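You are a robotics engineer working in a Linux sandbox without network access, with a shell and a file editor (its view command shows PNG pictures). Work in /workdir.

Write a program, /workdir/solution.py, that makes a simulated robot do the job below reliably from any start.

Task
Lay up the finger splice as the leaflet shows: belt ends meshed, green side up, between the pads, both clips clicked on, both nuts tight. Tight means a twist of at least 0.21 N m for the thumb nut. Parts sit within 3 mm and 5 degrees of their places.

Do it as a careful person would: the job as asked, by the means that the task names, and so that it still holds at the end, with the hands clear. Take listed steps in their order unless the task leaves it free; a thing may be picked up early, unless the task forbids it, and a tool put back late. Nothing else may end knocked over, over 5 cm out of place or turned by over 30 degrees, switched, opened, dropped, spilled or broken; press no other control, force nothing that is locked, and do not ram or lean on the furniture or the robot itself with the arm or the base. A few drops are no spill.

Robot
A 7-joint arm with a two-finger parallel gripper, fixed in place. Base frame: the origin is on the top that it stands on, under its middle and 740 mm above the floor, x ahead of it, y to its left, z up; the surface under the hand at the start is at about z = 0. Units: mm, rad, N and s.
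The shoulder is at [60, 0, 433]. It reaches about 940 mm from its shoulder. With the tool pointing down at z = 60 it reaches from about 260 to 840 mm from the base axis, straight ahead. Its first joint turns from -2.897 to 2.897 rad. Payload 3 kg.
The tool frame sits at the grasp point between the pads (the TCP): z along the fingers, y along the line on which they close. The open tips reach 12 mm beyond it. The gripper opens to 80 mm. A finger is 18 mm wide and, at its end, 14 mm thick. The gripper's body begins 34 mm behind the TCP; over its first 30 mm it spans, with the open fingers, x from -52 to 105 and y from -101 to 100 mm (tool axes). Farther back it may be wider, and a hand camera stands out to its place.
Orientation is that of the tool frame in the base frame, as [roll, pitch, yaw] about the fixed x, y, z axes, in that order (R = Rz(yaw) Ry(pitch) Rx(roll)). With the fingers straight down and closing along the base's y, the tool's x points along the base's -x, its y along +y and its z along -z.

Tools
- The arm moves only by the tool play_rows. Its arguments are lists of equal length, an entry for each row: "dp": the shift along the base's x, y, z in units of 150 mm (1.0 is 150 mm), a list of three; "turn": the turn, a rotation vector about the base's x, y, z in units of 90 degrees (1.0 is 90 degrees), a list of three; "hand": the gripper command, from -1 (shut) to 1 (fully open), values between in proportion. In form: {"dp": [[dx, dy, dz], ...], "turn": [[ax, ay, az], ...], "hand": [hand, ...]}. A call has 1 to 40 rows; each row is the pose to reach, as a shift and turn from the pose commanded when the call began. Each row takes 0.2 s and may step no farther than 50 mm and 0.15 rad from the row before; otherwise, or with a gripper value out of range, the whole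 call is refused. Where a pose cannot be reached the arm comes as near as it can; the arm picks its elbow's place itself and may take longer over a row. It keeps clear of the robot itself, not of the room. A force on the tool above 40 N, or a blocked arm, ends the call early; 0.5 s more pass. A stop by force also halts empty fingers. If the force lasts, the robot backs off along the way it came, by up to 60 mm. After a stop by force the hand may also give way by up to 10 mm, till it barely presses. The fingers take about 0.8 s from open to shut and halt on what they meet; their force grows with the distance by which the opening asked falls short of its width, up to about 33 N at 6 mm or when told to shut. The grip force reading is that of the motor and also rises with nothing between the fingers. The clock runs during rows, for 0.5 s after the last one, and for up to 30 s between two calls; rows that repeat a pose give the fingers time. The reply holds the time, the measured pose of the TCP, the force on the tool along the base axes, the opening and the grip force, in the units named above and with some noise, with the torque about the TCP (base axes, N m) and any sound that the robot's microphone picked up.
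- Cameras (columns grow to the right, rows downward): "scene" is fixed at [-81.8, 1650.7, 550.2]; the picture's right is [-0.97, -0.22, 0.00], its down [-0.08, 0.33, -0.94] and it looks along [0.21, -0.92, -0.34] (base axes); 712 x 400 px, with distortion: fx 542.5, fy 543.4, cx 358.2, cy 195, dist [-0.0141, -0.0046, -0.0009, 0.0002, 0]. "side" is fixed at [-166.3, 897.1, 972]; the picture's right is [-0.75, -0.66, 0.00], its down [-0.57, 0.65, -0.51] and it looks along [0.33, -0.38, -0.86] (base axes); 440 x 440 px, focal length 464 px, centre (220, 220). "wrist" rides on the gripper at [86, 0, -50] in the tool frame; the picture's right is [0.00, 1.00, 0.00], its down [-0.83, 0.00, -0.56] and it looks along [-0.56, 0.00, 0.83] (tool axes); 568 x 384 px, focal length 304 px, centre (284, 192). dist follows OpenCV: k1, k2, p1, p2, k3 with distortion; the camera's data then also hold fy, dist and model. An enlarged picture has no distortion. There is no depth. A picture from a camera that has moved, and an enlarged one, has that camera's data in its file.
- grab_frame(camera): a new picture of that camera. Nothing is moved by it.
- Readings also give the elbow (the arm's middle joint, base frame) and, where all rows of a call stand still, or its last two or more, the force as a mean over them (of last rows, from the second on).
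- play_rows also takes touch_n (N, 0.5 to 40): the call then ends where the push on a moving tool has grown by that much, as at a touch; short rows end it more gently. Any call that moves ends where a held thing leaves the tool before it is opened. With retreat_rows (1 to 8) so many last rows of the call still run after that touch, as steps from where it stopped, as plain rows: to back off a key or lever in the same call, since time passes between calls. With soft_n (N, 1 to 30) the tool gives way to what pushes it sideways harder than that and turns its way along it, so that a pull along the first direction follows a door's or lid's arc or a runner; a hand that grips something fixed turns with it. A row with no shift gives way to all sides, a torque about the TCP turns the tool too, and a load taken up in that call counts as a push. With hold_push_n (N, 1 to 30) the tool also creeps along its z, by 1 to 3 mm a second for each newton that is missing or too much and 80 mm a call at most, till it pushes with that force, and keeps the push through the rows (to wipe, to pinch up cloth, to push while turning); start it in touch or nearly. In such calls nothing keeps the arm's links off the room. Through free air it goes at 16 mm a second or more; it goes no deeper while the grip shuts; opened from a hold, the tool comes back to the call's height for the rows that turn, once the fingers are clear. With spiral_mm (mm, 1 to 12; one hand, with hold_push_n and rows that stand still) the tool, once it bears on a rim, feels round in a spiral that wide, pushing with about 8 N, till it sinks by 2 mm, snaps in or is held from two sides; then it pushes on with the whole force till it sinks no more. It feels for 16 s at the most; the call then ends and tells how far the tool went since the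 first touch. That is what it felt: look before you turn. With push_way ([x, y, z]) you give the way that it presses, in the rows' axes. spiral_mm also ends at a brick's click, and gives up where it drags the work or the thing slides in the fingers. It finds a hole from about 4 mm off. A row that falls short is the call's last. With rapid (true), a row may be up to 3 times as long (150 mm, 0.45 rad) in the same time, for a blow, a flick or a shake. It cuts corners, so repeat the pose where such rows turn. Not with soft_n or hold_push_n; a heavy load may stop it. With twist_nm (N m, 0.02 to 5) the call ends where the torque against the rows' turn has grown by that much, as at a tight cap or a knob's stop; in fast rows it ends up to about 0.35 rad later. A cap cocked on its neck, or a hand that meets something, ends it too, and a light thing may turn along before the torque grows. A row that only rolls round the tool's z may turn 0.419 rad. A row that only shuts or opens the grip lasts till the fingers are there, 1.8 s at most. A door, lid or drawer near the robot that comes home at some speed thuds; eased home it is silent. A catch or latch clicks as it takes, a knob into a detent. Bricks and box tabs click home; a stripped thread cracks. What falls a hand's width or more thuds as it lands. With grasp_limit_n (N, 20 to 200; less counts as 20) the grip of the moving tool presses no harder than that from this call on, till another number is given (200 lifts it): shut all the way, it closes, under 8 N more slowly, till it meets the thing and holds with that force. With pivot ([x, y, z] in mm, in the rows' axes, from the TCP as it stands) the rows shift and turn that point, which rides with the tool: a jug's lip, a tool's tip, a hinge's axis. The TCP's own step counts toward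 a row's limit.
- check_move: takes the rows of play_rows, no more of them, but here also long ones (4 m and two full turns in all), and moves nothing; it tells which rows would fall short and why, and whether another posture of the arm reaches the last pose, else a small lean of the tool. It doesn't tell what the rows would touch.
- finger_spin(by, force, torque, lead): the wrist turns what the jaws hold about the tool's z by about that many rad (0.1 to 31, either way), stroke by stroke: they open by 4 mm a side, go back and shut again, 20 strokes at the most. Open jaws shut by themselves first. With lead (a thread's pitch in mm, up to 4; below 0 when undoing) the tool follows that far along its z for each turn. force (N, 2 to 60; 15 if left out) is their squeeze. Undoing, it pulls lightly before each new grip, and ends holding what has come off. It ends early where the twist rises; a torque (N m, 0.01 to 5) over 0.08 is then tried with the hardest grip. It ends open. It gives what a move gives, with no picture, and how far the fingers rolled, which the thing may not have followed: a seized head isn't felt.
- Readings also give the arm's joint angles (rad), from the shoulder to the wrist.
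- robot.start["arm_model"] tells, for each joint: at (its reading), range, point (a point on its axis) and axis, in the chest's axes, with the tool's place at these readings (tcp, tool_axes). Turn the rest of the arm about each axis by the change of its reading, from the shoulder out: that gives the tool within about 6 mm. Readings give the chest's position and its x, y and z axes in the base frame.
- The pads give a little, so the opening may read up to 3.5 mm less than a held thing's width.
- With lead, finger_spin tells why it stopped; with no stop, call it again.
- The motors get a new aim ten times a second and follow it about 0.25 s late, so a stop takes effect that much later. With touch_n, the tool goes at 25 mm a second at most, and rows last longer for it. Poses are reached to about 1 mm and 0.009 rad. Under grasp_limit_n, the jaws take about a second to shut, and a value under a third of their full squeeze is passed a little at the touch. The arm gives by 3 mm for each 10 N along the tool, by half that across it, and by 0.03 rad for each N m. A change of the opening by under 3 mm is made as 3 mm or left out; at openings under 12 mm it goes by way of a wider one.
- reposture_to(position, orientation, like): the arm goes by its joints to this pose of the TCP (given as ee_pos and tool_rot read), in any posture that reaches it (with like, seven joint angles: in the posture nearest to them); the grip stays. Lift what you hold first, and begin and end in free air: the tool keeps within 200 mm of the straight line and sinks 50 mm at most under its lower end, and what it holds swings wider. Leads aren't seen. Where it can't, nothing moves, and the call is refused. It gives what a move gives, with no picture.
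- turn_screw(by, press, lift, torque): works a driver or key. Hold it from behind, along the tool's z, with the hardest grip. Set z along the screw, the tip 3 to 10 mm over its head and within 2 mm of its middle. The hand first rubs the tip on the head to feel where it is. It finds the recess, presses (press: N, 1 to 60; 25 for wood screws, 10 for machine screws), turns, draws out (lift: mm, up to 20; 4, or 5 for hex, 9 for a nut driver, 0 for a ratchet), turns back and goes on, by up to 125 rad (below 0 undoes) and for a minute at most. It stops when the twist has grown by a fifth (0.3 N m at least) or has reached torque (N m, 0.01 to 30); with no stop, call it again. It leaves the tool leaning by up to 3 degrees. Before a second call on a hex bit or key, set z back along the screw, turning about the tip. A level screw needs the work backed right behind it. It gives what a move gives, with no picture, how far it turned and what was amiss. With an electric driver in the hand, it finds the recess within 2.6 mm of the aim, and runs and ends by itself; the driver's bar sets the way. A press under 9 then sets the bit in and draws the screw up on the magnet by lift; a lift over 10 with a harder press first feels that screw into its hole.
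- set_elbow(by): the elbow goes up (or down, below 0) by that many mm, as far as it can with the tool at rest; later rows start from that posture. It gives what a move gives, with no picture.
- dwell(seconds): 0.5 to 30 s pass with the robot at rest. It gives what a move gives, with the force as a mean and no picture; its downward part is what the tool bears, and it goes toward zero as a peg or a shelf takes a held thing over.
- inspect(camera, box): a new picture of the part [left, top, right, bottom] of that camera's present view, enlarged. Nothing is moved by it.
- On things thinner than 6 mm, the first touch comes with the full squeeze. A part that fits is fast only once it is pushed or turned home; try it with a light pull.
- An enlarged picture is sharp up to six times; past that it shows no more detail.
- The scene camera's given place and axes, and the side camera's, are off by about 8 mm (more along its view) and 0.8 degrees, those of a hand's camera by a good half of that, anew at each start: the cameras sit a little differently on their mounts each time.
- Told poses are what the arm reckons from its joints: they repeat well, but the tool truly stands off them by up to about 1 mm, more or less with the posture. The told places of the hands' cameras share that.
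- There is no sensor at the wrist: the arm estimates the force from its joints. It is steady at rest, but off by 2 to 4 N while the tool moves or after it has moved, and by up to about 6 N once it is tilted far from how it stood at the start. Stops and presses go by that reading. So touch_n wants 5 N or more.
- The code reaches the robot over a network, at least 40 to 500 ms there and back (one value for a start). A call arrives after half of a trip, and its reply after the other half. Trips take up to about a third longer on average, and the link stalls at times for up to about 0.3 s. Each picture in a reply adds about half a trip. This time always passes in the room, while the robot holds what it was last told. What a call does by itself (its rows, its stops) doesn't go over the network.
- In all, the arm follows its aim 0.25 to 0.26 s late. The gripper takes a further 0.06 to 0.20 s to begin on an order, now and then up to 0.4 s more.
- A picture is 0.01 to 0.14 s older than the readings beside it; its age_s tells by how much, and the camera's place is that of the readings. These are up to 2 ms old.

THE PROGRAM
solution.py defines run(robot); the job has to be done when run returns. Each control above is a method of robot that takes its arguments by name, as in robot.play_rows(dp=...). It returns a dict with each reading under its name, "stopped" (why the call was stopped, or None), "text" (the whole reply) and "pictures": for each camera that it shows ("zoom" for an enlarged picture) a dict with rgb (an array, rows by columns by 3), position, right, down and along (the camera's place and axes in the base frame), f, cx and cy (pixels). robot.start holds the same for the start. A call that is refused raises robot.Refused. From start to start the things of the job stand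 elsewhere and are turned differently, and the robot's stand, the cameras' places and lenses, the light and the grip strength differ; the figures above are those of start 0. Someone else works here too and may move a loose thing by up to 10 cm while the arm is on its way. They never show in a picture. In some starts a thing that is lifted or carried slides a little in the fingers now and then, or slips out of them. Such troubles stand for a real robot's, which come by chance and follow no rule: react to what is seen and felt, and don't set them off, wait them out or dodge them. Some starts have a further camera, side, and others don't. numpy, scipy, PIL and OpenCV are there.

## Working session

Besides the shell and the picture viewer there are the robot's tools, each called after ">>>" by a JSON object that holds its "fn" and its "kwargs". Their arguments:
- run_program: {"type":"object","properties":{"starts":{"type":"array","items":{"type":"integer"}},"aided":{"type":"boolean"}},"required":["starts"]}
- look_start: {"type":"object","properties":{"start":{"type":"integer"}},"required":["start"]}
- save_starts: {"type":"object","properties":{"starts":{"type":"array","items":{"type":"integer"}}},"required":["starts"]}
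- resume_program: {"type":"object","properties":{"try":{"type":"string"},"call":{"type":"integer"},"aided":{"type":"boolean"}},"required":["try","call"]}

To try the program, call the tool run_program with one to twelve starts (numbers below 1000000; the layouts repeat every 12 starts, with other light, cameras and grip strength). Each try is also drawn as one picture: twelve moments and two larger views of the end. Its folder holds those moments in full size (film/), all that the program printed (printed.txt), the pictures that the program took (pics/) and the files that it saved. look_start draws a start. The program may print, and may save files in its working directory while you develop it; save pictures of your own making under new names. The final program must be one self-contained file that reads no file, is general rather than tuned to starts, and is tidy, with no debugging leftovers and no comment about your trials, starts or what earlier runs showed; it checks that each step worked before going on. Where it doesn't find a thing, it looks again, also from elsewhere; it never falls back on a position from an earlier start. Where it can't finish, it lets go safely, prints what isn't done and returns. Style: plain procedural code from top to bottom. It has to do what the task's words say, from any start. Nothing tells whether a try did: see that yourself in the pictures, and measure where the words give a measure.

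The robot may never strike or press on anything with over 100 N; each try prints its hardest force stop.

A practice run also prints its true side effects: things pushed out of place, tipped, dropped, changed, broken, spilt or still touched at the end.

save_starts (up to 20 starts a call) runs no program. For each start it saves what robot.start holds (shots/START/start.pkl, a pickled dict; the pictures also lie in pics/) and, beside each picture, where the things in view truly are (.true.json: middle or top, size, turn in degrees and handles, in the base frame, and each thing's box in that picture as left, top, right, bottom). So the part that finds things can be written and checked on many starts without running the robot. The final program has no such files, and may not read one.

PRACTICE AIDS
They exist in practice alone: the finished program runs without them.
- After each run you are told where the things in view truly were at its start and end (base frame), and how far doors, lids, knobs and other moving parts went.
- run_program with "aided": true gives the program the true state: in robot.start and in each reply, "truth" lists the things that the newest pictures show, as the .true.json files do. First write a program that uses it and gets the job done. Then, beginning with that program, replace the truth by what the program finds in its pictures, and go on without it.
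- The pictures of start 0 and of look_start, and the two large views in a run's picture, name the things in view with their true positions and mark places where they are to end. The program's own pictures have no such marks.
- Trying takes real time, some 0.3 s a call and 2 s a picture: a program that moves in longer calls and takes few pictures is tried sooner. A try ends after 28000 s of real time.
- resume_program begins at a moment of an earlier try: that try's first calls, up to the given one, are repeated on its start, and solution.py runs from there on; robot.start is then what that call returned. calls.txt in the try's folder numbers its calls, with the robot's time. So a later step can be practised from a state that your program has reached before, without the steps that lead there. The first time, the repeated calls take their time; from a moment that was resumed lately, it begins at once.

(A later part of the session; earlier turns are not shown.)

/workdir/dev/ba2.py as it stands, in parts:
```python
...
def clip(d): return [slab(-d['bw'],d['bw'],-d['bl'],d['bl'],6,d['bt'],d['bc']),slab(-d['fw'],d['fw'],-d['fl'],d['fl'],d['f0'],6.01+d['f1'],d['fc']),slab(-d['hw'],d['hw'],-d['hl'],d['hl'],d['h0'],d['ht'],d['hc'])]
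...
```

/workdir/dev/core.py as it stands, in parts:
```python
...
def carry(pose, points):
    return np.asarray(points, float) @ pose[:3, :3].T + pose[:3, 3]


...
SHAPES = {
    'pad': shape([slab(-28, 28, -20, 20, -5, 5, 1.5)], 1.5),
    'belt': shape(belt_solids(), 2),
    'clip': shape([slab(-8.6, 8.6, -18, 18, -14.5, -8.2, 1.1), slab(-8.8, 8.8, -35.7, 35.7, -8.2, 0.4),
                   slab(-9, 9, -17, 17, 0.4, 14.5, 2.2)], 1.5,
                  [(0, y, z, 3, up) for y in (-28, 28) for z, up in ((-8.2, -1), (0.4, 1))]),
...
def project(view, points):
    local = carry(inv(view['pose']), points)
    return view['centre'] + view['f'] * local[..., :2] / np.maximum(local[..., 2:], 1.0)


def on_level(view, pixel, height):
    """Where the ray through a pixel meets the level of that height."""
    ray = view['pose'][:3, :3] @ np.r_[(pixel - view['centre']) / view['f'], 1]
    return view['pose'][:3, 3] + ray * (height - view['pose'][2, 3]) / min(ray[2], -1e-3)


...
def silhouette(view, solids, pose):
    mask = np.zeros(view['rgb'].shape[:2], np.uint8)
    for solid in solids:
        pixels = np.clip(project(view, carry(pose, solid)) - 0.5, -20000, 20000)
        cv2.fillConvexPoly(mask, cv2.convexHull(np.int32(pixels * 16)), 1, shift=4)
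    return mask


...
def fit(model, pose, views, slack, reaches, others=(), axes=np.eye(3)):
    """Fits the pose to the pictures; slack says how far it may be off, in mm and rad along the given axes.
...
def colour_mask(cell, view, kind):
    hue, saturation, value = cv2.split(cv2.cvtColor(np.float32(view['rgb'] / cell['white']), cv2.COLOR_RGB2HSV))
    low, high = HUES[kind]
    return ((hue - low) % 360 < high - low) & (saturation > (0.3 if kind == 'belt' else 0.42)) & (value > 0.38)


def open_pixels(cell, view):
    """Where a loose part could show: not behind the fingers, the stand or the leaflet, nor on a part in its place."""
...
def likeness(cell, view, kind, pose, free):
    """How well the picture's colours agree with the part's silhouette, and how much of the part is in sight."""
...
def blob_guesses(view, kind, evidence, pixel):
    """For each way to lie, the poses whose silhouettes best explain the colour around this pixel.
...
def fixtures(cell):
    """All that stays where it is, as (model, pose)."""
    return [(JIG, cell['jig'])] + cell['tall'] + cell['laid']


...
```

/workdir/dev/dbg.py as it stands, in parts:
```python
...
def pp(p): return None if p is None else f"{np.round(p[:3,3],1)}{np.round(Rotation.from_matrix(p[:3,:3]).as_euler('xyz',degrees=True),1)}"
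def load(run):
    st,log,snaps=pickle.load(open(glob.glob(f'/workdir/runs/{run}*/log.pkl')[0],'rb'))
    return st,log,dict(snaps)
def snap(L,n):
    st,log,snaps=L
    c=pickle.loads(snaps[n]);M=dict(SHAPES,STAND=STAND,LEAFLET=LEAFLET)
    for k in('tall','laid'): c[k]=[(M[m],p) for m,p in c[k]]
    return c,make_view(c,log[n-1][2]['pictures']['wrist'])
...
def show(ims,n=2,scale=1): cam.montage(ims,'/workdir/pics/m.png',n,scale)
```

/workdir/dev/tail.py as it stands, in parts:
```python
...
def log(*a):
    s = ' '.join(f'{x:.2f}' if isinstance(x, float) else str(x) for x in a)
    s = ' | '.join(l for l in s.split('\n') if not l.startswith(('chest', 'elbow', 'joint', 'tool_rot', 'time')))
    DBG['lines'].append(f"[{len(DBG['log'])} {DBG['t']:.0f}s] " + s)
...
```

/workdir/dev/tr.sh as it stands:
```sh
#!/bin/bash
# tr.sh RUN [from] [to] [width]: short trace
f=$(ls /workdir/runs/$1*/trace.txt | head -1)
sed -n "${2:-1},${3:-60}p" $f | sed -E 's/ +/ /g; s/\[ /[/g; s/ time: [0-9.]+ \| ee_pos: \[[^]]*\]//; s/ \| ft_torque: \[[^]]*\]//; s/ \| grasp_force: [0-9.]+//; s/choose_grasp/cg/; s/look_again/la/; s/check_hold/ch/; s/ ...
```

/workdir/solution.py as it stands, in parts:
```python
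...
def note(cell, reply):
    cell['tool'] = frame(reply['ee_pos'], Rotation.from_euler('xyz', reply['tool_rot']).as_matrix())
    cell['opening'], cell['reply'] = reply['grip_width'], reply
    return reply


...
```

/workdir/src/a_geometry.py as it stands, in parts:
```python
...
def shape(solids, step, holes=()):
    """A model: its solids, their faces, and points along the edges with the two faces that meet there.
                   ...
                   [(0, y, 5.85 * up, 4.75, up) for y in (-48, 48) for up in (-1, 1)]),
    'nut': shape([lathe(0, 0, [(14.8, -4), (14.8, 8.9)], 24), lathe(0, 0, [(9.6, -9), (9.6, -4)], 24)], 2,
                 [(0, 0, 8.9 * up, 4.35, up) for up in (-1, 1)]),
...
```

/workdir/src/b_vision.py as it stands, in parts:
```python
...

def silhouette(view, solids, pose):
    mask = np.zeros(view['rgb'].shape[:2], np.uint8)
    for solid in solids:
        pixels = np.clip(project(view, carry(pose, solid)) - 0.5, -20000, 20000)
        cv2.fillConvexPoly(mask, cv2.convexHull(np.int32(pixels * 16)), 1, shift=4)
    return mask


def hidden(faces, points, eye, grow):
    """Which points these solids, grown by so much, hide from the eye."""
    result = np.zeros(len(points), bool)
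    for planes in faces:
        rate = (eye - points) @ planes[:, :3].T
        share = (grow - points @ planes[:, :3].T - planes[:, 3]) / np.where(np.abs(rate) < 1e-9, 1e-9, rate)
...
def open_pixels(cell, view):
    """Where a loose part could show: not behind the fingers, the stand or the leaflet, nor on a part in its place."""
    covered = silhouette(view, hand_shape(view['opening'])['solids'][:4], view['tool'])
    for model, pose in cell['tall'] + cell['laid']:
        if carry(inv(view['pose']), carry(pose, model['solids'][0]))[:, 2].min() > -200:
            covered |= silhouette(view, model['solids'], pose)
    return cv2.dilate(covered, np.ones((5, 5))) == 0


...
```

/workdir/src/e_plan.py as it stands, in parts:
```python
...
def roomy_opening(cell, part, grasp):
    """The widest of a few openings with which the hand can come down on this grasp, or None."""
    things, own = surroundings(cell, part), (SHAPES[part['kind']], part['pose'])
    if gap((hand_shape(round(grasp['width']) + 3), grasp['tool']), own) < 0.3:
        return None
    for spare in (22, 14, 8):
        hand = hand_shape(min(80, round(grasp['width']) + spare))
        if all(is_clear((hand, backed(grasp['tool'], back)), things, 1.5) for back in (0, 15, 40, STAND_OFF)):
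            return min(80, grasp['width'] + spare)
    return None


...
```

```bash
cd /workdir; cat src/f_job.py; cat dev/tail.py dev/mk.sh dev/resume.sh dev/dbg.py
```

```text
# ---------------------------------------------------------------- taking a part

def search(cell, kind):
    """Looks for a loose part of this kind from high up, from one place after another."""
    middle = polar(cell['jig'])[1]
    for azimuth, radius, pitch in ((0, 270, -17), (-45, 270, -17), (22, 400, -12), (-22, 400, -12), (45, 270, -17),
                                   (-90, 270, -22), (90, 270, -22), (0, 330, -35), (-55, 330, -35)):
        list_parts(cell, kind, [high_view(cell, np.clip(middle + azimuth, -130, 130), radius, pitch)])
        if any(part['kind'] == kind for part in cell['loose']):
            return
    raise RuntimeError(f'no {kind} was found')


def look_again(cell, part):
    """Finds the part anew from close by. Tells whether it is in sight; if so, its pose is brought up to date."""
    kind, view = part['kind'], look(cell)
    found = [pose for _, pose in spot_parts(cell, view, kind)]
    others = [other for other in cell['loose'] if other['kind'] == kind and other is not part]
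    if not found:
        return False
    found.sort(key=lambda pose: norm(pose[:2, 3] - part['pose'][:2, 3]))
    for other, pose in zip(others, found[1:]):
        other['pose'] = pose
    if len(found) == 1 and others and norm(found[0][:2, 3] - others[0]['pose'][:2, 3]) < 20:
        forget(cell, others[0])
    part['pose'] = same_way(kind, found[0], part['pose'])
    return True


def same_way(kind, pose, like):
    """Of the poses that look the same, the one that is turned most like this other one."""
    return min((pose @ frame(axes=symmetry) for symmetry in SYMMETRIES[kind]), key=lambda same: norm(offset(same, like)[3:]))


def forget(cell, part):
    cell['loose'] = [other for other in cell['loose'] if other is not part]


def tidy_elbow(cell, goal):
    """Where the elbow has swung out to the side, brings it back up on the way to the goal."""
    elbow = np.array(cell['reply']['elbow']) - SHOULDER
    if abs((turn(z=-polar(cell['tool'])[1]) @ elbow)[1]) > 90:
        here, there = polar(cell['aim']), polar(goal)
        high = [from_polar((np.clip(end[0], 380, 600), end[1], 360, 0, 0, np.clip(end[5], -100, 190))) for end in (here, there)]
        if travel(cell, high[0]):
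            reposture(cell, high[1])


def approach(cell, part, seat, tried):
    """Brings the open hand in front of the part, and follows it if it lies otherwise than thought. Gives the grasp."""
    for _ in range(5):
        grasp, planned = choose_grasp(cell, part, seat, tried), part['pose']
        if grasp is None:
            return None
        above = backed(grasp['tool'], STAND_OFF)
        tidy_elbow(cell, above)
        set_opening(cell, 80)
        if not travel(cell, above):
            tried.append(grasp['tool'])
            continue
        if not look_again(cell, part):
            return None
        moved = offset(part['pose'], planned)
        if norm(moved[:3]) < 15 and norm(moved[3:]) < 0.3:
            grasp = choose_grasp(cell, part, seat, tried)
            if grasp is not None and apart(backed(grasp['tool'], STAND_OFF), above) < 35:
                return grasp
    return None


def is_holding(cell):
    return -5 < cell['opening'] - cell['held']['width'] < 3


def pick_up(cell, part, grasp):
    """Closes in on the part, grips and lifts it. Tells whether it is in the hand."""
    tool = grasp['tool']
    set_opening(cell, grasp['opening'])
    if move(cell, [backed(tool, 60), backed(tool, 24)], 20) and move(cell, [tool], 4, touch_n=10):
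        work_fingers(cell, 0)
        cell['held'] = dict(kind=part['kind'], pose=inv(cell['tool']) @ part['pose'], width=grasp['width'], origin=tool)
        if is_holding(cell) and move(cell, [raised(tool, 15), raised(backed(tool, 45), 15)], 12) and is_holding(cell):
            forget(cell, part)
            return True
    cell['held'] = None
    work_fingers(cell, grasp['opening'])
    move(cell, [backed(cell['aim'], 60)], 15)
    return False


def check_hold(cell, view):
    """Measures how the part sits between the fingers. Tells whether it was seen there."""
    held, tool = cell['held'], view['tool']
    model = SQUEEZED_PAD[held['width']] if held['kind'] == 'pad' else SHAPES[held['kind']]
    best, best_support = fit(model, tool @ held['pose'], [view], (1, 1, 0.15, 0.005, 0.003, 0.02), (6, 4, 2, 2), axes=tool[:3, :3])
    best_support += 0.1
    for sink, swing in ((0, 0), (4, 0), (-3, 0), (8, 0), (0, 15), (0, -15), (4, 15), (4, -15), (3, 35), (3, -35)):
        slipped = raised(tool @ frame(axes=turn(y=swing)) @ held['pose'], -sink)
        pose, support = fit(model, slipped, [view], (3, 1, 2, 0.02, 0.1, 0.02), (9, 6, 4, 2, 2), axes=tool[:3, :3])
        if support > best_support:
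            best, best_support = pose, support
        if best_support > 0.85:
            break
    if best_support > 0.65:
        held['pose'] = inv(tool) @ best
    return best_support > 0.65


def let_go(cell, spare):
    """Opens the fingers a little and backs away from the part. Gives the pose in which it was left."""
    held, cell['held'] = cell['held'], None
    pose = cell['tool'] @ held['pose']
    work_fingers(cell, held['width'] + spare)
    move(cell, [backed(cell['aim'], 25), backed(cell['aim'], 70)], 12)
    return pose


def set_down(cell, regrasp=True):
    """Sets the held part down so that it can be taken anew.

    It goes to a spare place, right side up if the grasp allows, or else back to where it was taken from.
    """
    held = cell['held']
    part = dict(kind=held['kind'], pose=cell['tool'] @ held['pose'])
    ways = ways_to_rest(held['kind'], part['pose'], cell['tool']) if regrasp else []
    tools = (tool for axes, _ in ways for tool in itertools.islice(resting_tools(cell, part, held['pose'], held['width'], axes), 4))
    for tool in itertools.chain(tools, [held['origin']]):
        above = raised(tool, 45)
        if in_reach(cell, route(cell['aim'], above, 120) + [tool]) and travel(cell, above) and is_holding(cell):
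            check_hold(cell, look(cell))
            move(cell, [raised(tool, 15)], 15)
            drop = 15 if tool is held['origin'] else underside(held['kind'], cell['aim'] @ held['pose'])
            floor = carry(cell['aim'], hand_shape(round(held['width']))['corners'])[:, 2].min()
            move(cell, [raised(cell['aim'], -min(drop, floor - 0.5))], 2.5, touch_n=7)
            cell['loose'].insert(0, dict(part, pose=let_go(cell, 14)))
            return
        if not is_holding(cell):
            return
    raise RuntimeError(f"there is no place to set the {held['kind']} down")


# ---------------------------------------------------------------- laying a part in

# How high above its seat a part hovers, clear of the guides and pins that it has to pass.
HOVER = {'pad': 25.0, 'belt': 22.0, 'clip': 13.0, 'plate': 30.0, 'nut': 18.0}


def local_jig(cell, view, others):
    """The jig's pose as this view shows it, which takes up the arm's own small errors here."""
    pose, support = fit(JIG, cell['jig'], [view], (1, 1, 1, 0.002, 0.002, 0.002), (4, 3, 2, 2), cell['laid'] + others)
    return pose if support > 0.4 else cell['jig']


def line_up(cell, seat, tool):
    """Brings the held part over its seat, by its pose and the jig's in one picture. Gives the tool pose that seats it."""
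    held = cell['held']
    kind = held['kind']
    goal = same_way(kind, cell['jig'] @ seat, tool @ held['pose'])
    seat = inv(cell['jig']) @ goal
    if not travel(cell, raised(tool, max(HOVER[kind], 80 - underside(kind, goal)))):
        return None
    for _ in range(4):
        if not (move(cell, [raised(tool, HOVER[kind])], 5, touch_n=12) and is_holding(cell)):
            return None
        view = look(cell)
        if not check_hold(cell, view):
            return None
        before, tool = tool, local_jig(cell, view, [(SHAPES[kind], view['tool'] @ held['pose'])]) @ seat @ inv(held['pose'])
        if apart(tool, before) < 2.5:
            return tool
        if next(seated_tools(cell, kind, seat, held['pose'], held['width']), None) is None:
            return None
    return None


def lower(cell, tool, hover):
    """Lowers the held part gently till it touches. Gives how high above its seat it stopped."""
    move(cell, [raised(tool, hover), raised(tool, -1.0)], 2.0, touch_n=10)
    return cell['tool'][2, 3] - tool[2, 3]


def is_seated(cell, kind, seat):
    """Looks whether the part lies in its seat. If it doesn't, it counts as loose again."""
    model = SHAPES[kind]
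    target = carry(cell['jig'] @ seat, (45 * (kind == 'belt'), 0, 0))
    tool = aimed_at(cell, target, bearing(-cell['aim'][:, 0]), 0, 185)
    if strain(tool) < 3 and is_clear((hand_shape(round(cell['opening'])), tool), fixtures(cell), 8):
        move(cell, [tool], 25)
    view = look(cell)
    goal = local_jig(cell, view, [(model, cell['jig'] @ seat)]) @ seat
    level, level_support = fit(model, goal, [view], (2, 2, 0.05, 0.001, 0.001, 0.03), (5, 3, 2, 2), fixtures(cell))
    askew, askew_support = fit(model, goal, [view], (3, 3, 3, 0.1, 0.1, 0.05), (9, 6, 4, 3, 2), fixtures(cell))
    error = offset(level, goal)
    log('seated?', kind, error * U, level_support, offset(askew, goal) * U, askew_support)
    if level_support > max(0.45, askew_support - 0.15) and norm(error[:3]) < 1.6 and (kind == 'nut' or abs(error[5]) < 0.04):
        return True
    cell['loose'].insert(0, dict(kind=kind, pose=askew))
    return False


def push(cell, force, **options):
    """Presses along the fingers with this force for a moment. Gives the reply's text."""
    reply = note(cell, cell['robot'].play_rows(**as_rows(cell, [cell['aim']] * 10), hold_push_n=force, **options))
    cell['aim'] = cell['tool']
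    log('push', force, options, reply['text'])
    return reply['text']


def press_clip(cell, height):
    """Pushes the clip down onto its pins; if it stands on their tops, it feels for them. Tells whether it snapped on."""
    heard = cell['reply']['text'] + (push(cell, 15, spiral_mm=2) if height > 5 else '')
    for force in (15, 29):
        if 'snap' not in heard and 'click' not in heard:
            heard += push(cell, force)
    return 'snap' in heard or 'click' in heard


def run_nut_down(cell):
    """Spins the nut down its stud and tightens it. Tells whether it came tight."""
    for _ in range(6):
        reply = note(cell, cell['robot'].finger_spin(by=25, force=20, torque=0.3, lead=1.25))
        cell['aim'] = cell['tool']
        log(reply['text'])
        if reply['stopped']:
            return True
    return False


def lay_in(cell, seat):
    """Lays the held part in its seat and lets go. Where it won't go in, the part stays in the hand."""
    held = cell['held']
    kind = held['kind']
    for _ in range(3):
        tools = itertools.islice(seated_tools(cell, kind, seat, held['pose'], held['width']), 3)
        tool = next((tool for tool in tools if in_reach(cell, route(cell['aim'], raised(tool, 40), 120) + [tool])), None)
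        tool = None if tool is None else line_up(cell, seat, tool)
        if tool is None:
            break
        height = lower(cell, tool, HOVER[kind])
        log('lowered', kind, height, offset(cell['tool'], tool) * U, cell['reply']['text'])
        if kind == 'clip':
            done = height < 10.5 and press_clip(cell, height)
        elif kind == 'nut':
            done = height < 15 and run_nut_down(cell)
        else:
            done = height < 1.2
        if done:
            let_go(cell, 6 if kind == 'pad' else 12)
            return is_seated(cell, kind, seat)
        move(cell, [raised(tool, HOVER[kind])], 6)
        if not is_holding(cell):
            break
    if is_holding(cell):
        move(cell, [raised(cell['aim'], max(0, 80 - underside(kind, cell['aim'] @ held['pose'])))], 15)
    return False


GRASPS = 5


def fit_part(cell, kind, seat):
    """Fetches a part of this kind and lays it in, with as many grasps as that takes."""
    tried = []
    for _ in range(GRASPS):
        if not any(part['kind'] == kind for part in cell['loose']):
            search(cell, kind)
        part = next(part for part in cell['loose'] if part['kind'] == kind)
        grasp = approach(cell, part, seat, tried)
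        if grasp is None:
            forget(cell, part)
            continue
        if not pick_up(cell, part, grasp):
            continue
        seen = check_hold(cell, look(cell))
        if seen and grasp['final'] and lay_in(cell, seat):
            cell['laid'].append((SHAPES[kind], cell['jig'] @ seat))
            cell['wanted'].remove(kind)
            return
        if cell['held'] and is_holding(cell):
            set_down(cell, seen)
        cell['held'] = None
    raise RuntimeError(f'the {kind} would not go in')


# ---------------------------------------------------------------- the job

# The leaflet's steps: a name, the kind of part, and its seat in the jig's frame.
STEPS = [
    ('lower pad', 'pad', frame((0, 0, 21))),
    ('left belt end', 'belt', frame((66, 0, 28.5), turn(z=180))),
    ('right belt end', 'belt', frame((-66, 0, 28.5))),
    ('left clip', 'clip', frame((122, 0, 45.5))),
    ('right clip', 'clip', frame((-122, 0, 45.5))),
    ('upper pad', 'pad', frame((0, 0, 36))),
    ('pressure plate', 'plate', frame((0, 0, 47))),
    ('back nut', 'nut', frame((0, -48, 62))),
    ('front nut', 'nut', frame((0, 48, 62))),
]


def run(robot):
    cell = dict(robot=robot, hand=1.0, held=None, loose=[], laid=[], tall=[(STAND, np.eye(4))],
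                wanted=[kind for _, kind, _ in STEPS])
    note(cell, robot.start)
    picture = robot.start['pictures']['wrist']
    cell['aim'] = cell['tool']
    cell['mount'] = inv(cell['tool']) @ frame(picture['position'], np.c_[picture['right'], picture['down'], picture['along']])
    try:
        survey(cell)
        cell['spare'] = spare_places(cell)
        for _, kind, seat in STEPS:
            fit_part(cell, kind, seat)
    except (RuntimeError, robot.Refused) as trouble:
        print(f'Stopped: {trouble}. Not done:', ', '.join(name for name, _, _ in STEPS[len(cell['laid']):]))
    move(cell, [raised(cell['aim'], 80)])
import pickle, time, sys, traceback
np.set_printoptions(precision=2, suppress=True, linewidth=220)
U = np.r_[1, 1, 1, 57.3, 57.3, 57.3]
DBG = dict(lines=[], log=[], t=0, cell=None, snaps=[])
def log(*a):
    s = ' '.join(f'{x:.2f}' if isinstance(x, float) else str(x) for x in a)
    s = ' | '.join(l for l in s.split('\n') if not l.startswith(('chest', 'elbow', 'joint', 'tool_rot', 'time')))
    DBG['lines'].append(f"[{len(DBG['log'])} {DBG['t']:.0f}s] " + s)
def pp(p):
    return None if p is None else f"{np.round(p[:3,3],1)}{np.round(Rotation.from_matrix(p[:3,:3]).as_euler('xyz',degrees=True),1)}"
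class Rec:
    def __init__(self, robot):
        self.robot, self.start, self.Refused = robot, robot.start, robot.Refused
    def __getattr__(self, name):
        def call(**kw):
            try: r = getattr(self.robot, name)(**kw)
            except self.Refused as e:
                log('REFUSED', name, e); DBG['log'].append((name, kw, str(e))); raise
            DBG['log'].append((name, kw, r)); DBG['t'] = r.get('time', DBG['t'])
            if name == 'grab_frame' and DBG['cell']:
                c = DBG['cell']; DBG['snaps'].append((len(DBG['log']), pickle.dumps(light(c))))
            extra = [l for l in r['text'].split('\n') if not l.startswith(('time', 'ee_pos', 'tool_rot', 'ft_', 'grip_', 'grasp_', 'joint', 'elbow', 'chest', 'taken', 'every row', 'mean force', 'stops so far'))]
            if r['stopped'] or extra: log('  !', name, ' / '.join(extra).replace('the force on the tool changed by as much as was asked; the commanded pose now lies on the row', 'TOUCH').replace("'s line, as far along as the tool got", '')[:300], r.get('ft_force', ''))
            return r
        return call
def light(c):
    names = {id(m): k for k, m in dict(SHAPES, STAND=STAND, LEAFLET=LEAFLET).items()}
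    d = {k: v for k, v in c.items() if k not in ('robot', 'views', 'reply')}
    for k in ('tall', 'laid'): d[k] = [(names[id(m)], p) for m, p in d[k]]
    return d
def trace(name, show):
    f = globals()[name]
    def g(cell, *a, **k):
        DBG['cell'] = cell; t = time.process_time()
        r = f(cell, *a, **k)
        s = show(cell, r, *a)
        if s is not None: log(name, s, f'({time.process_time()-t:.1f}s)' if time.process_time() - t > 3 else '')
        return r
    globals()[name] = g
trace('note', lambda c, r, *a: None)
trace('survey', lambda c, r: f"jig {pp(c['jig'])} mount {pp(c['mount'])} " + ' '.join(f"{p['kind']}{pp(p['pose'])}" for p in c['loose']))
trace('choose_grasp', lambda c, r, part, *a: f"{part['kind']} " + (f"polar {polar(r['tool'])*[1,1,1,57.3,57.3,1]} w {r['width']} open {r['opening']} cost {r['cost']:.1f} final {r['final']}" if r else 'None'))
trace('look_again', lambda c, r, part: f"{r} {pp(part['pose'])}")
trace('travel', lambda c, r, g: None if r else f"FAILED to {pp(g)} at {pp(c['tool'])}")
trace('pick_up', lambda c, r, *a: f"{r} opening {c['opening']} held {pp(c['held']['pose']) if c['held'] else ''}")
trace('check_hold', lambda c, r, v: f"{r} {pp(c['held']['pose'])} sup {fit(SQUEEZED_PAD[c['held']['width']] if c['held']['kind'] == 'pad' else SHAPES[c['held']['kind']], v['tool'] @ c['held']['pose'], [v], (.01,)*3+(1e-4,)*3, (2,))[1]:.2f}")
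trace('local_jig', lambda c, r, *a: f"{offset(r, c['jig']) * U}")
trace('set_down', lambda c, r, *a: pp(c['loose'][0]['pose']) if c['loose'] else '')
trace('search', lambda c, r, k: k)
trace('reposture', lambda c, r, t: None if t[2,3] > 450 else pp(t))
trace('fit_part', lambda c, r, k, s: f'=========== {k} done')
_fit_part = fit_part
def fit_part(cell, kind, seat):
    pickle.dump(light(cell), open(f"cell_{len(cell['laid'])}.pkl", 'wb'))
    log('STEP', len(cell['laid']), kind)
    return _fit_part(cell, kind, seat)
RESUME = None
if RESUME:
    def survey(cell):
        c = pickle.load(open(RESUME, 'rb')); M = dict(SHAPES, STAND=STAND, LEAFLET=LEAFLET)
        for k in ('tall', 'laid'): c[k] = [(M[m], p) for m, p in c[k]]
        cell.update(c); cell['views'] = []
        STEPS[:] = STEPS[len(cell['laid']):]
    def spare_places(cell): return cell['spare']
real_run = run
def run(robot):
    try:
        real_run(Rec(robot))
    except Exception:
        log(traceback.format_exc()); print(traceback.format_exc()[-600:])
    finally:
        open('trace.txt', 'w').write('\n'.join(DBG['lines']) + '\n')
        pickle.dump((robot.start, DBG['log'], DBG['snaps']), open('log.pkl', 'wb'))
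#!/bin/bash
# builds core.py (clean) and solution.py (clean + optional debug tail)
cd /workdir
python3 - "$1" <<'P'
import sys,glob
t='\n\n'.join(open(f).read() for f in sorted(glob.glob('src/*.py')))
open('dev/core.py','w').write(t)
if sys.argv[1]: t+='\n\n'+open('dev/'+sys.argv[1]).read()
open('solution.py','w').write(t)
P
#!/bin/bash
# resume.sh RUN STEP : builds solution.py that resumes with the saved cell
cd /workdir; dev/mk.sh tail.py
d=$(ls -d runs/$1*); sed -i "s#^RESUME = None#RESUME = '/workdir/$d/cell_$2.pkl'#" solution.py; grep "STEP $2" $d/trace.txt
import sys,glob,pickle,time; sys.path.insert(0,'/workdir/dev')
import core
from core import *
import cam
np.set_printoptions(precision=2,suppress=True,linewidth=200)
U=core.U=np.r_[1,1,1,57.3,57.3,57.3]
core.log=lambda *a:None
def pp(p): return None if p is None else f"{np.round(p[:3,3],1)}{np.round(Rotation.from_matrix(p[:3,:3]).as_euler('xyz',degrees=True),1)}"
def load(run):
    st,log,snaps=pickle.load(open(glob.glob(f'/workdir/runs/{run}*/log.pkl')[0],'rb'))
    return st,log,dict(snaps)
def snap(L,n):
    st,log,snaps=L
    c=pickle.loads(snaps[n]);M=dict(SHAPES,STAND=STAND,LEAFLET=LEAFLET)
    for k in('tall','laid'): c[k]=[(M[m],p) for m,p in c[k]]
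    return c,make_view(c,log[n-1][2]['pictures']['wrist'])
def draw(v,things,k=1,box=None,others=()):
    im=cv2.resize(v['rgb'].astype(np.uint8),None,fx=k,fy=k,interpolation=cv2.INTER_CUBIC)
    for m,p in things:
        for u in project(v,visible_edges(m,p,v,others)[0])*k: im[int(u[1]):int(u[1])+1+(k>2),int(u[0]):int(u[0])+1+(k>2)]=(0,0,255) if m is not JIG else (255,0,255)
    if box: im=im[int(box[1]*k):int(box[3]*k),int(box[0]*k):int(box[2]*k)]
    return im
def show(ims,n=2,scale=1): cam.montage(ims,'/workdir/pics/m.png',n,scale)
```

```bash
cd /workdir; ls runs; dev/tr.sh 019 0 400 220 | tail -60
```

```text
002_start1
003_start1
004_start1
005_start1
006_start1
007_start2
008_start0
008_start1
008_start10
008_start11
008_start2
008_start3
008_start4
008_start5
008_start6
008_start7
008_start8
008_start9
009_start12
009_start13
009_start14
009_start15
009_start16
009_start17
009_start18
009_start19
009_start20
009_start21
009_start22
009_start23
010_start1
010_start6
011_start0
012_start0
013_start0
014_start0
015_start0
016_start0
017_start0
018_start0
019_start0
tmpsed: -e expression #1, char 6: invalid usage of line address 0
```

```bash
cd /workdir; cat > /tmp/t1.py <<'E'
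import sys; sys.path.insert(0,'/workdir/dev')
from dbg import *
L=load('019')
c,v=snap(L,120)
free=open_pixels(c,v)
col=colour_mask(c,v,'nut')&free
n,lab,stats,cen=cv2.connectedComponentsWithStats(cv2.morphologyEx(np.uint8(col), cv2.MORPH_CLOSE, np.ones((3, 3))))
for s,p in zip(stats[1:],cen[1:]):
    if s[4]>20:
        point=on_level(v,p,10); share=s[4]*(norm(point-v['pose'][:3,3])/v['f']/SHAPES['nut']['radius'])**2
        print(s,p,point,share)
        if share>0.25:
            for g in blob_guesses(v,'nut',np.float32(2.0*col-free),p):
                pixels = v['f'] / norm(g[:3, 3] - v['pose'][:3, 3])
                reaches = [max(2, round(pixels * reach)) for reach in (5, 3, 2, 1)]
                pose, support = fit(SHAPES['nut'], g, [v], (20, 20, 0.3, 0.004, 0.004, 0.3), reaches, fixtures(c))
                print(pp(pose),support,likeness(c,v,'nut',pose,free))
print([ (p['kind'],pp(p['pose'])) for p in c['loose']])
hsv=cv2.cvtColor(np.float32(v['rgb']/c['white']),cv2.COLOR_RGB2HSV)
u=project(v,c['loose'][0]['pose'][:3,3]).astype(int);print(u)
sub=hsv[u[1]-35:u[1]+35:5,u[0]-35:u[0]+35:5]
print(sub[...,0].round());print(sub[...,1]);print(sub[...,2])
show([v['rgb'].astype(np.uint8),np.dstack([col*255]*3).astype(np.uint8)],2)
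E
python3 /tmp/t1.py
```

```text
[('nut', '[273.7 153.6   8.9][-0.  -0.  -4.6]')]
[285 163]
[[ 12. 237.  53. 160. 151. 191. 108. 183. 190. 254. 132. 281. 240. 117.]
 [ 69.  53.  54. 118.  93. 293. 231. 223. 123. 177. 147. 192. 151. 315.]
 [235. 343. 268. 106. 296.  39.  34.  37.  31.  36. 231. 344. 268.  16.]
 [165. 153.  45. 138.  39.  39.  38.  40.  40.  40.  40. 129.  44. 101.]
 [ 91. 109.  44.  38.  39.  40.  40.  41.  41.  41.  41.  38. 340.  19.]
 [207. 138. 189.  40.  40.  41.  42.  41.  41.  41.  42.  41.  29.  46.]
 [147. 161.  54.  39.  41.  41.  41.  42.  40.  40.  40.  41.  40. 189.]
 [ 70. 313.  39.  42.  41.  41.  41.  41.  41.  41.  41.  41.  39. 271.]
 [127. 100.  37.  41.  41.  42.  26.  34.  35.  41.  41.  40.  39. 204.]
 [181. 149.  23.  40.  41.  41.  40.  36.  24.  41.  40.  42.  37. 197.]
 [352. 181. 236.  38.  41.  41.  40.  41.  42.  40.  41.  40.  35. 229.]
 [327.  84. 188.  65.  37.  41.  41.  41.  42.  41.  40.  33. 233. 208.]
 [203. 225. 346. 200. 232.  31.  38.  39.  39.  36. 121. 181. 183. 225.]
 [100. 324. 209. 150. 230. 188. 187. 208. 187. 198. 208. 143. 157. 200.]]
[[0.01 0.01 0.   0.01 0.01 0.01 0.02 0.02 0.01 0.01 0.01 0.01 0.01 0.02]
 [0.   0.   0.01 0.02 0.01 0.01 0.02 0.01 0.03 0.01 0.01 0.02 0.01 0.01]
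 [0.01 0.02 0.   0.01 0.02 0.03 0.18 0.25 0.35 0.12 0.02 0.   0.   0.01]
 [0.01 0.01 0.01 0.01 0.22 0.54 0.64 0.66 0.63 0.64 0.55 0.01 0.01 0.01]
 [0.   0.02 0.01 0.13 0.58 0.66 0.72 0.72 0.72 0.67 0.65 0.47 0.   0.01]
 [0.01 0.01 0.02 0.58 0.68 0.75 0.74 0.74 0.74 0.74 0.76 0.71 0.07 0.01]
 [0.   0.01 0.01 0.67 0.74 0.75 0.75 0.77 0.74 0.75 0.75 0.73 0.29 0.02]
 [0.01 0.01 0.07 0.75 0.74 0.74 0.72 0.79 0.64 0.75 0.74 0.73 0.55 0.  ]
 [0.01 0.   0.07 0.76 0.74 0.75 1.   0.77 0.9  0.73 0.74 0.75 0.49 0.01]
 [0.01 0.01 0.02 0.72 0.75 0.75 0.67 1.   1.   0.74 0.74 0.74 0.28 0.02]
 [0.   0.01 0.01 0.47 0.75 0.74 0.75 0.75 0.75 0.75 0.74 0.69 0.01 0.01]
 [0.   0.01 0.   0.01 0.45 0.74 0.76 0.75 0.74 0.75 0.7  0.08 0.02 0.02]
 [0.   0.01 0.   0.02 0.02 0.09 0.36 0.55 0.57 0.33 0.01 0.01 0.02 0.01]
 [0.   0.   0.02 0.01 0.02 0.01 0.01 0.02 0.01 0.   0.02 0.01 0.01 0.  ]]
[[0.7  0.69 0.65 0.6  0.56 0.53 0.52 0.52 0.53 0.57 0.6  0.64 0.67 0.71]
 [0.68 0.65 0.61 0.57 0.51 0.44 0.44 0.44 0.46 0.48 0.54 0.61 0.64 0.68]
 [0.7  0.65 0.6  0.55 0.45 0.39 0.38 0.41 0.38 0.4  0.45 0.53 0.6  0.66]
 [0.69 0.65 0.59 0.5  0.43 0.49 0.48 0.44 0.41 0.46 0.42 0.46 0.58 0.66]
 [0.7  0.66 0.58 0.55 0.46 0.54 0.6  0.63 0.61 0.6  0.47 0.45 0.53 0.63]
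 [0.74 0.66 0.57 0.48 0.68 0.66 0.66 0.67 0.65 0.65 0.65 0.47 0.57 0.61]
 [0.73 0.67 0.61 0.61 0.68 0.67 0.66 0.65 0.67 0.65 0.67 0.67 0.49 0.57]
 [0.73 0.69 0.65 0.67 0.67 0.68 0.68 0.41 0.66 0.66 0.67 0.67 0.52 0.6 ]
 [0.74 0.71 0.71 0.67 0.67 0.67 0.13 0.11 0.1  0.68 0.67 0.68 0.62 0.66]
 [0.76 0.73 0.73 0.66 0.65 0.67 0.55 0.11 0.12 0.67 0.68 0.66 0.66 0.7 ]
 [0.77 0.76 0.72 0.63 0.66 0.66 0.66 0.66 0.65 0.67 0.66 0.64 0.73 0.74]
 [0.82 0.79 0.76 0.73 0.64 0.67 0.66 0.66 0.66 0.65 0.65 0.79 0.76 0.78]
 [0.82 0.82 0.79 0.79 0.78 0.77 0.7  0.64 0.61 0.61 0.72 0.76 0.78 0.81]
 [0.83 0.83 0.84 0.82 0.83 0.8  0.79 0.8  0.8  0.79 0.79 0.8  0.78 0.8 ]]
```

```bash
cd /workdir; cat >> /tmp/t1.py <<'E'
ims=[]
for model,pose in c['tall']+c['laid']:
    z=carry(inv(v['pose']), carry(pose, model['solids'][0]))[:, 2]
    print(z.min(),z.max(),silhouette(v,model['solids'],pose)[163,285], silhouette(v,model['solids'],pose).mean())
print(pp(v['tool']))
E
python3 /tmp/t1.py | tail -12; dev/tr.sh 019 1 400 220 | tail -50
```

```text
 [0.83 0.83 0.84 0.82 0.83 0.8  0.79 0.8  0.8  0.79 0.79 0.8  0.78 0.8 ]]
-193.26439277180063 88.7689346246002 1 1.0
152.07203692483753 523.7638637494314 0 0.04283120598591549
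204.66648697105555 244.3581187510048 0 0.0
210.5800586288118 265.0102494351133 0 0.0
171.60001142727714 226.03020223357868 0 0.009660174589201879
229.6414400738249 255.61138536729598 0 0.0
171.64673570080987 197.61668099428098 0 0.007995892018779342
192.2521421113857 231.94377389133496 0 0.0
160.82650108748405 245.16170912105417 0 0.0
199.3490360530855 226.58070972114632 0 0.0
[273.5 152.9 111.1][-179.8    0.1 -154.4]
[95 314s] cg nut polar [396.08 36.2 16.28 0.01 -0. -35.45] w 30 open 52 cost 0.0 final True 
[98 324s] la True [378.8 234.2 9. ][-0. 0. -1.] 
[99 324s] cg nut polar [395.55 36.3 16.47 0.01 0.01 -37.29] w 30 open 52 cost 0.0 final True 
[103 333s] pick_up True opening 29.4 held [0. 0.1 7.3][179.8 -0.1 179.9] 
[104 333s] ch True [-1.7 0.3 8.8][179.8 -0.4 179.9] sup 0.89 
[108 340s] ch True [-1.6 0.3 8.8][179.8 -0.4 179.9] sup 0.89 
[108 340s] lj [-0.87 -0.19 -0.06 -0.05 0.02 -0.02] 
[109 343s] ! play_rows stopped in row 9: TOUCH [-0.1, 4.1, -1.5]
[109 343s] lowered nut 6.49 [-0.44 1.06 6.49 0.27 -0.19 0.23] | ft_force: [-0.1, 4.1, -1.5] | grip_width: 29.4 | stopped in row 9: the force on the tool changed by as much as was asked; the commanded pose now lies on the
[110 408s] ! finger_spin fingers rolled: 19.199 / strokes: 7 [-0.7, -0.9, -0.7]
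[110 408s] ee_pos: [276.8, 450.8, 72.1] | ft_force: [-0.7, -0.9, -0.7] | mean force: [-0.76, -0.51, -0.14] | grip_width: 45.5 | fingers rolled: 19.199 | strokes: 7
[111 471s] ! finger_spin fingers rolled: 15.708 / strokes: 6 [0.2, 0.1, 0.5]
[111 471s] ee_pos: [276.9, 449.9, 68.9] | ft_force: [0.2, 0.1, 0.5] | mean force: [-0.02, 0.1, 0.58] | grip_width: 45.5 | fingers rolled: 15.708 | strokes: 6
[112 534s] ! finger_spin fingers rolled: 10.908 / strokes: 6 [0.0, 1.4, 0.2]
[112 534s] ee_pos: [276.5, 450.2, 67.9] | ft_force: [0.0, 1.4, 0.2] | mean force: [0.22, 1.26, 0.3] | grip_width: 46.3 | fingers rolled: 10.908 | strokes: 6
[113 599s] ! finger_spin fingers rolled: 11.694 / strokes: 7 / stopped: the twist at the wrist rose to the torque asked for [0.4, 1.4, 0.6]
[113 599s] ee_pos: [276.8, 449.8, 69.5] | ft_force: [0.4, 1.4, 0.6] | mean force: [0.4, 1.47, 0.63] | grip_width: 45.2 | fingers rolled: 11.694 | strokes: 7 | stopped: the twist at the wrist rose to the torque asked for
[117 604s] lj [0.01 0.2 -0.39 -0.06 -0.01 -0.05] 
[117 604s] seated? nut [0.06 0.19 -0. -0. 0. 0.11] 0.91 [0.08 0.3 -0.22 -0.04 0.59 0.25] 0.91
[117 604s] fit_part =========== nut done 
[117 604s] STEP 8 nut
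[118 604s] cg nut polar [263.13 35.7 16.43 -0. 0. -10.33] w 30 open 52 cost 0.8 final True 
[120 609s] la False [273.7 153.6 8.9][-0. -0. -4.6] 
[121 612s] ! play_rows out of reach, approached as far as the arm can: row 3 (row 3: joint 6, 7 at its end (1 is at the shoulder); short by 22.0 mm and 0.0 rad) [-0.3, 0.0, -1.8]
[123 617s] search nut 
[124 617s] ! check_move would fall short: row 7, 8 (row 7: joint 4 at its end (1 is at the shoulder); short by 66.0 mm and 0.0 rad; another posture of the arm reaches the last pose) 
[125 617s] ! check_move would fall short: row 7, 8 (row 7: joint 4 at its end (1 is at the shoulder); short by 66.0 mm and 0.0 rad; another posture of the arm reaches the last pose) 
[126 617s] ! check_move would fall short: row 7, 8 (row 7: joint 4 at its end (1 is at the shoulder); short by 66.0 mm and 0.0 rad; another posture of the arm reaches the last pose) 
[127 617s] ! check_move would fall short: row 7, 8 (row 7: joint 4 at its end (1 is at the shoulder); short by 66.0 mm and 0.0 rad; another posture of the arm reaches the last pose) 
[128 617s] ! check_move would fall short: row 7, 8 (row 7: joint 4 at its end (1 is at the shoulder); short by 66.0 mm and 0.0 rad; another posture of the arm reaches the last pose) 
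[129 617s] ! check_move would fall short: row 8, 9 (row 8: joint 4 at its end (1 is at the shoulder); short by 66.0 mm and 0.0 rad; another posture of the arm reaches the last pose) 
[130 617s] ! check_move would fall short: row 10, 11 (row 10: joint 4 at its end (1 is at the shoulder); short by 66.0 mm and 0.0 rad; another posture of the arm reaches the last pose) 
[131 617s] cg nut polar [262.82 35.61 16.5 -0.01 -0. -64.21] w 30 open 52 cost 0.9 final True 
[133 625s] la True [273.5 154.4 9. ][-0. 0. -3.4] 
[134 625s] cg nut polar [263.49 35.87 16.47 0. 0. -39.28] w 30 open 52 cost 0.8 final True 
[138 634s] pick_up True opening 29.4 held [-0.2 0.2 7.8][180. -0.1 180. ] 
[139 634s] ch True [-0.1 0.3 7.9][180. -0.1 180. ] sup 0.83 
[143 641s] ch True [-1.9 0.3 9. ][-180. 0.5 180. ] sup 0.95 
[143 641s] lj [-0.54 0.52 -0.74 0.03 -0.03 0.12] 
[144 643s] ! play_rows stopped in row 8: TOUCH [-3.2, 0.2, 1.4]
[144 643s] lowered nut 7.47 [-0.86 0.91 7.47 -0.07 0.11 0.1 ] | ft_force: [-3.2, 0.2, 1.4] | grip_width: 29.4 | stopped in row 8: the force on the tool changed by as much as was asked; the commanded pose now lies on the 
[145 709s] ! finger_spin fingers rolled: 19.024 / strokes: 7 [-0.3, 0.4, 0.5]
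[145 709s] ee_pos: [181.1, 450.0, 72.6] | ft_force: [-0.3, 0.4, 0.5] | mean force: [-0.27, 0.39, 0.49] | grip_width: 45.5 | fingers rolled: 19.024 | strokes: 7
[146 772s] ! finger_spin fingers rolled: 15.708 / strokes: 6 [1.8, -1.0, 0.3]
[146 772s] ee_pos: [181.1, 450.2, 70.4] | ft_force: [1.8, -1.0, 0.3] | mean force: [1.71, -1.1, 0.16] | grip_width: 45.5 | fingers rolled: 15.708 | strokes: 6
[147 808s] ! finger_spin fingers rolled: 3.403 / strokes: 4 / stopped: the twist at the wrist rose to the torque asked for [1.8, 2.4, -0.5]
[147 808s] ee_pos: [181.1, 450.3, 70.1] | ft_force: [1.8, 2.4, -0.5] | mean force: [1.68, 2.31, -0.62] | grip_width: 45.2 | fingers rolled: 3.403 | strokes: 4 | stopped: the twist at the wrist rose to the torque asked fo
[151 814s] lj [-0.39 -0.06 -0.33 -0.02 0.02 0.02] 
[151 814s] seated? nut [0.11 0.26 -0. -0. 0. 0.04] 0.88 [0.12 0.32 -0.29 -0.84 0.08 0.09] 0.87
[151 814s] fit_part =========== nut done 
```

```bash
cd /workdir; cat dev/sub.py; cat dev/tr.sh dev/trf.sh; nproc; cat shots/0/pics/*scene.true.json | python3 -c "
import json,sys
d=json.load(sys.stdin)
for t in (d if isinstance(d,list) else d.get('things',d)): print(t)" | cut -c1-260; ls runs/019*; tail -30 runs/019*/printed.txt
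```

```text
def sub(p,*pairs):
    p='/workdir/'+p
    t=open(p).read()
    for a,b in zip(pairs[::2],pairs[1::2]):
        assert t.count(a)==1,(p,a,t.count(a))
        t=t.replace(a,b)
    open(p,'w').write(t)
#!/bin/bash
# tr.sh RUN [from] [to] [width]: short trace
f=$(ls /workdir/runs/$1*/trace.txt | head -1)
sed -n "${2:-1},${3:-60}p" $f | sed -E 's/ +/ /g; s/\[ /[/g; s/ time: [0-9.]+ \| ee_pos: \[[^]]*\]//; s/ \| ft_torque: \[[^]]*\]//; s/ \| grasp_force: [0-9.]+//; s/choose_grasp/cg/; s/look_again/la/; s/check_hold/ch/; s/local_jig/lj/' | cut -c1-${4:-170}
#!/bin/bash
# trf.sh RUN from to width [pattern to drop]
mkdir -p /workdir/runs/tmp; grep -v -E "${5:-choose_grasp|local_jig|TOUCH|STEP}" $(ls /workdir/runs/$1*/trace.txt | head -1) | sed 's/stopped in row [0-9]*: the force on the tool changed.*/TOUCH/' > /workdir/runs/tmp/trace.txt; /workdir/dev/tr.sh tmp $2 $3 $4
2
{'name': 'fingered belt end', 'centre': [119.0, 717.0, 17.0], 'size': [158.0, 40.0, 5.0], 'yaw': -51.0, 'tilt': 0, 'foot_top_z': [14.0, 19.0], 'box': [345, 262, 397, 305]}
{'name': 'silicone pad', 'centre': [131.0, 269.0, 5.0], 'size': [56.0, 40.0, 10.0], 'yaw': -39.0, 'tilt': 0, 'foot_top_z': [0.0, 10.0], 'box': [385, 199, 410, 211]}
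{'name': 'fingered belt end', 'centre': [176.0, 763.0, 17.0], 'size': [158.0, 40.0, 5.0], 'yaw': -51.0, 'tilt': 0, 'foot_top_z': [14.0, 19.0], 'box': [311, 270, 361, 315]}
{'name': 'silicone pad', 'centre': [242.0, 49.0, 5.0], 'size': [56.0, 40.0, 10.0], 'yaw': 158.0, 'tilt': 0, 'foot_top_z': [0.0, 10.0], 'box': [362, 173, 384, 181]}
{'name': 'pressure plate', 'centre': [376.0, -34.0, 6.0], 'size': [50.0, 124.0, 12.0], 'yaw': 65.0, 'tilt': 0, 'foot_top_z': [0.0, 12.0], 'box': [320, 160, 358, 174]}
{'name': 'hold-down clip', 'centre': [363.0, 694.0, 14.0], 'size': [18.0, 72.0, 29.0], 'yaw': -77.0, 'tilt': 0, 'foot_top_z': [0.0, 29.0], 'box': [239, 258, 274, 274]}
{'name': 'thumb nut', 'centre': [379.0, 233.0, 9.0], 'size': [30.0, 30.0, 18.0], 'yaw': -58.0, 'tilt': 0, 'foot_top_z': [0.0, 18.0], 'box': [308, 188, 319, 198]}
{'name': 'hold-down clip', 'centre': [348.0, 619.0, 14.0], 'size': [18.0, 72.0, 29.0], 'yaw': -118.0, 'tilt': 0, 'foot_top_z': [0.0, 29.0], 'box': [262, 242, 290, 260]}
{'name': 'thumb nut', 'centre': [274.0, 154.0, 9.0], 'size': [30.0, 30.0, 18.0], 'yaw': -57.0, 'tilt': 0, 'foot_top_z': [0.0, 18.0], 'box': [351, 181, 361, 190]}
{'name': 'leaflet', 'centre': [567.0, 428.0, 133.0], 'size': [420.0, 193.0, 265.0], 'yaw': -101.0, 'tilt': 0, 'foot_top_z': [0.0, 265.0], 'box': [133, 101, 296, 257]}
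calls.txt
cell_3.pkl
cell_4.pkl
cell_5.pkl
cell_6.pkl
cell_7.pkl
cell_8.pkl
film
film.png
log.pkl
pics
printed.txt
solution.py
trace.txt
```

```bash
cd /workdir; cat > /tmp/e1.py <<'E'
import sys; sys.path.insert(0,'/workdir/dev')
from sub import sub
sub('src/b_vision.py',
'''def silhouette(view, solids, pose):
    mask = np.zeros(view['rgb'].shape[:2], np.uint8)
    for solid in solids:
        pixels = np.clip(project(view, carry(pose, solid)) - 0.5, -20000, 20000)
        cv2.fillConvexPoly(mask, cv2.convexHull(np.int32(pixels * 16)), 1, shift=4)
    return mask
''','''def silhouette(view, solids, pose):
    """The pixels that these solids cover; what of them lies behind the camera is cut off."""
    mask = np.zeros(view['rgb'].shape[:2], np.uint8)
    for solid in solids:
        corners = carry(pose, solid)
        depth = (corners - view['pose'][:3, 3]) @ view['pose'][:3, 2] - 15
        front, behind = np.nonzero(depth > 0)[0], np.nonzero(depth <= 0)[0]
        cuts = [(corners[i] * depth[j] - corners[j] * depth[i]) / (depth[j] - depth[i]) for i in front for j in behind]
        if len(front):
            pixels = project(view, np.vstack([corners[front]] + cuts)) - 0.5
            cv2.fillConvexPoly(mask, cv2.convexHull(np.int32(pixels * 16)), 1, shift=4)
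    return mask
''',
'''        if carry(inv(view['pose']), carry(pose, model['solids'][0]))[:, 2].min() > -200:
            covered |= silhouette(view, model['solids'], pose)
''','''        covered |= silhouette(view, model['solids'], pose)
''')
sub('src/a_geometry.py','[(14.8, -4), (14.8, 8.9)]','[(14.6, -4), (14.6, 8.9)]')
sub('src/e_plan.py','for spare in (22, 14, 8):','for spare in (22, 14, 8, 5):',
"things, 1.5) for back in","things, min(1.5, spare / 8)) for back in")
sub('src/f_job.py','torque=0.3,','torque=0.45,','GRASPS = 5','GRASPS = 6')
sub('dev/tail.py','RESUME = None','''QUICK = False
if QUICK:
    def run_nut_down(cell):
        reply = note(cell, cell['robot'].finger_spin(by=5, force=20, torque=0.45, lead=1.25))
        cell['aim'] = cell['tool']; log(reply['text']); return True
    _is_seated = is_seated
    def is_seated(cell, kind, seat): return kind == 'nut' or _is_seated(cell, kind, seat)
RESUME = None''')
E
python3 /tmp/e1.py; dev/mk.sh tail.py; python3 /tmp/t1.py | head -5; sed -i 's/^QUICK = False/QUICK = True/' solution.py; cat dev/t_survey.py | head -40
```

```text
[ 262  139   49   51 1849] [285.93 163.46] [273.34 153.6   10.  ] 1.3573184228411437
[272.9 153.8   9. ][-0.   0.   4.5] 0.9104477611940298 (np.float64(0.8366606170598911), np.float64(1.0))
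[274.8 155.    9.1][ 180.     0.  -179.8] 0.3023255813953488 (np.float64(0.8735687022900763), np.float64(1.0))
[268.4 151.5  15. ][-157.1   90.  -128.6] 0.43902439024390244 (np.float64(0.8139963167587477), np.float64(1.0))
[273.9 154.3  15. ][   2.7   90.  -149.8] 0.35526315789473684 (np.float64(0.7917439703153989), np.float64(1.0))
import sys,glob,pickle,time; sys.path.insert(0,'/workdir/dev')
from core import *
import cam
from truth import truth
np.set_printoptions(precision=1,suppress=True)
def draw(v,things,k=1):
    im=cv2.resize(v['rgb'].astype(np.uint8),None,fx=k,fy=k,interpolation=cv2.INTER_CUBIC)
    for m,p in things:
        for u in project(v,visible_edges(m,p,v,[])[0])*k: im[int(u[1]),int(u[0])]=(255,0,255)
    return im
if __name__=='__main__':
  ims=[]
  for s in map(int,sys.argv[1:]):
    t0=time.time()
    o=pickle.load(open(f'/workdir/runs/009_start{s}/survey.pkl','rb'))
    cell=dict(mount=np.eye(4),told_mount=frame((86,0,-50),np.array([[0,-.8274,-.5615],[1,0,0],[0,-.5615,.8274]])),opening=0,laid=[],loose=[],tall=[(STAND,np.eye(4))])
    V=[];cell['mount']=frame((86,0,-50),turn(-34.2,0,90))
    for r in o:
        p=r['pictures']['wrist'];cell['tool']=frame(p['position'], np.c_[p['right'], p['down'], p['along']])@inv(cell['mount']);V.append(make_view(cell,p))
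    cell['white']=bench_colour(V);cell['jig']=find_jig(V)
    lf=find_leaflet(cell,V);cell['tall'].append((LEAFLET,lf));rel=inv(cell['jig'])@lf
    T=truth(s)
    0 and print(s,'jig',cell['jig'][:3,3],round(bearing(cell['jig'][:3,0]),1),'leaf',lf[:2,3],rel[:2,3],round(bearing(rel[:3,0]),1),[c[:2] for k,c,_,_ in T if k=='leaflet'],round(time.time()-t0,1))
    th=[]
    line=''
    for kind in SHAPES:
        F=distinct(kind,[x for v in V for x in spot_parts(cell,v,kind)])
        n=sum(k==kind for k,*_ in T)
        if len(F)!=n: line+=f' !!{kind} {len(F)}/{n}'
        for q,p in F:
            th.append((SHAPES[kind],p))
            e,c,y,t=min((norm(c[:2]-p[:2,3]),tuple(c),y,t) for k,c,y,t in T if k==kind)
            R=turn(0,t,y);a=np.degrees(np.arccos(np.clip(R[:,2]@p[:3,2],-1,1)));b=wrap(bearing(p[:3,1])-bearing(R[:,1]))
            if kind!='belt': b=wrap(2*b)/2
            line+=f' {kind[:2]} {q:.2f}/{e:.0f}'+(f'/tilt{a:.0f}' if a>10 else '')+(f'/yaw{b:.0f}' if abs(b)>5 and kind!='nut' else '')+(f'/z{p[2,3]:.0f}' if abs(p[2,3]-c[2])>5 else '')
    print(s,line,round(time.time()-t0,1))
    ims+=[draw(v,th+[(JIG_FOOT,cell['jig']),(LEAFLET,lf)]) for v in V]
  cam.montage(ims[-12:],'/workdir/pics/m.png',4,0.8)
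```

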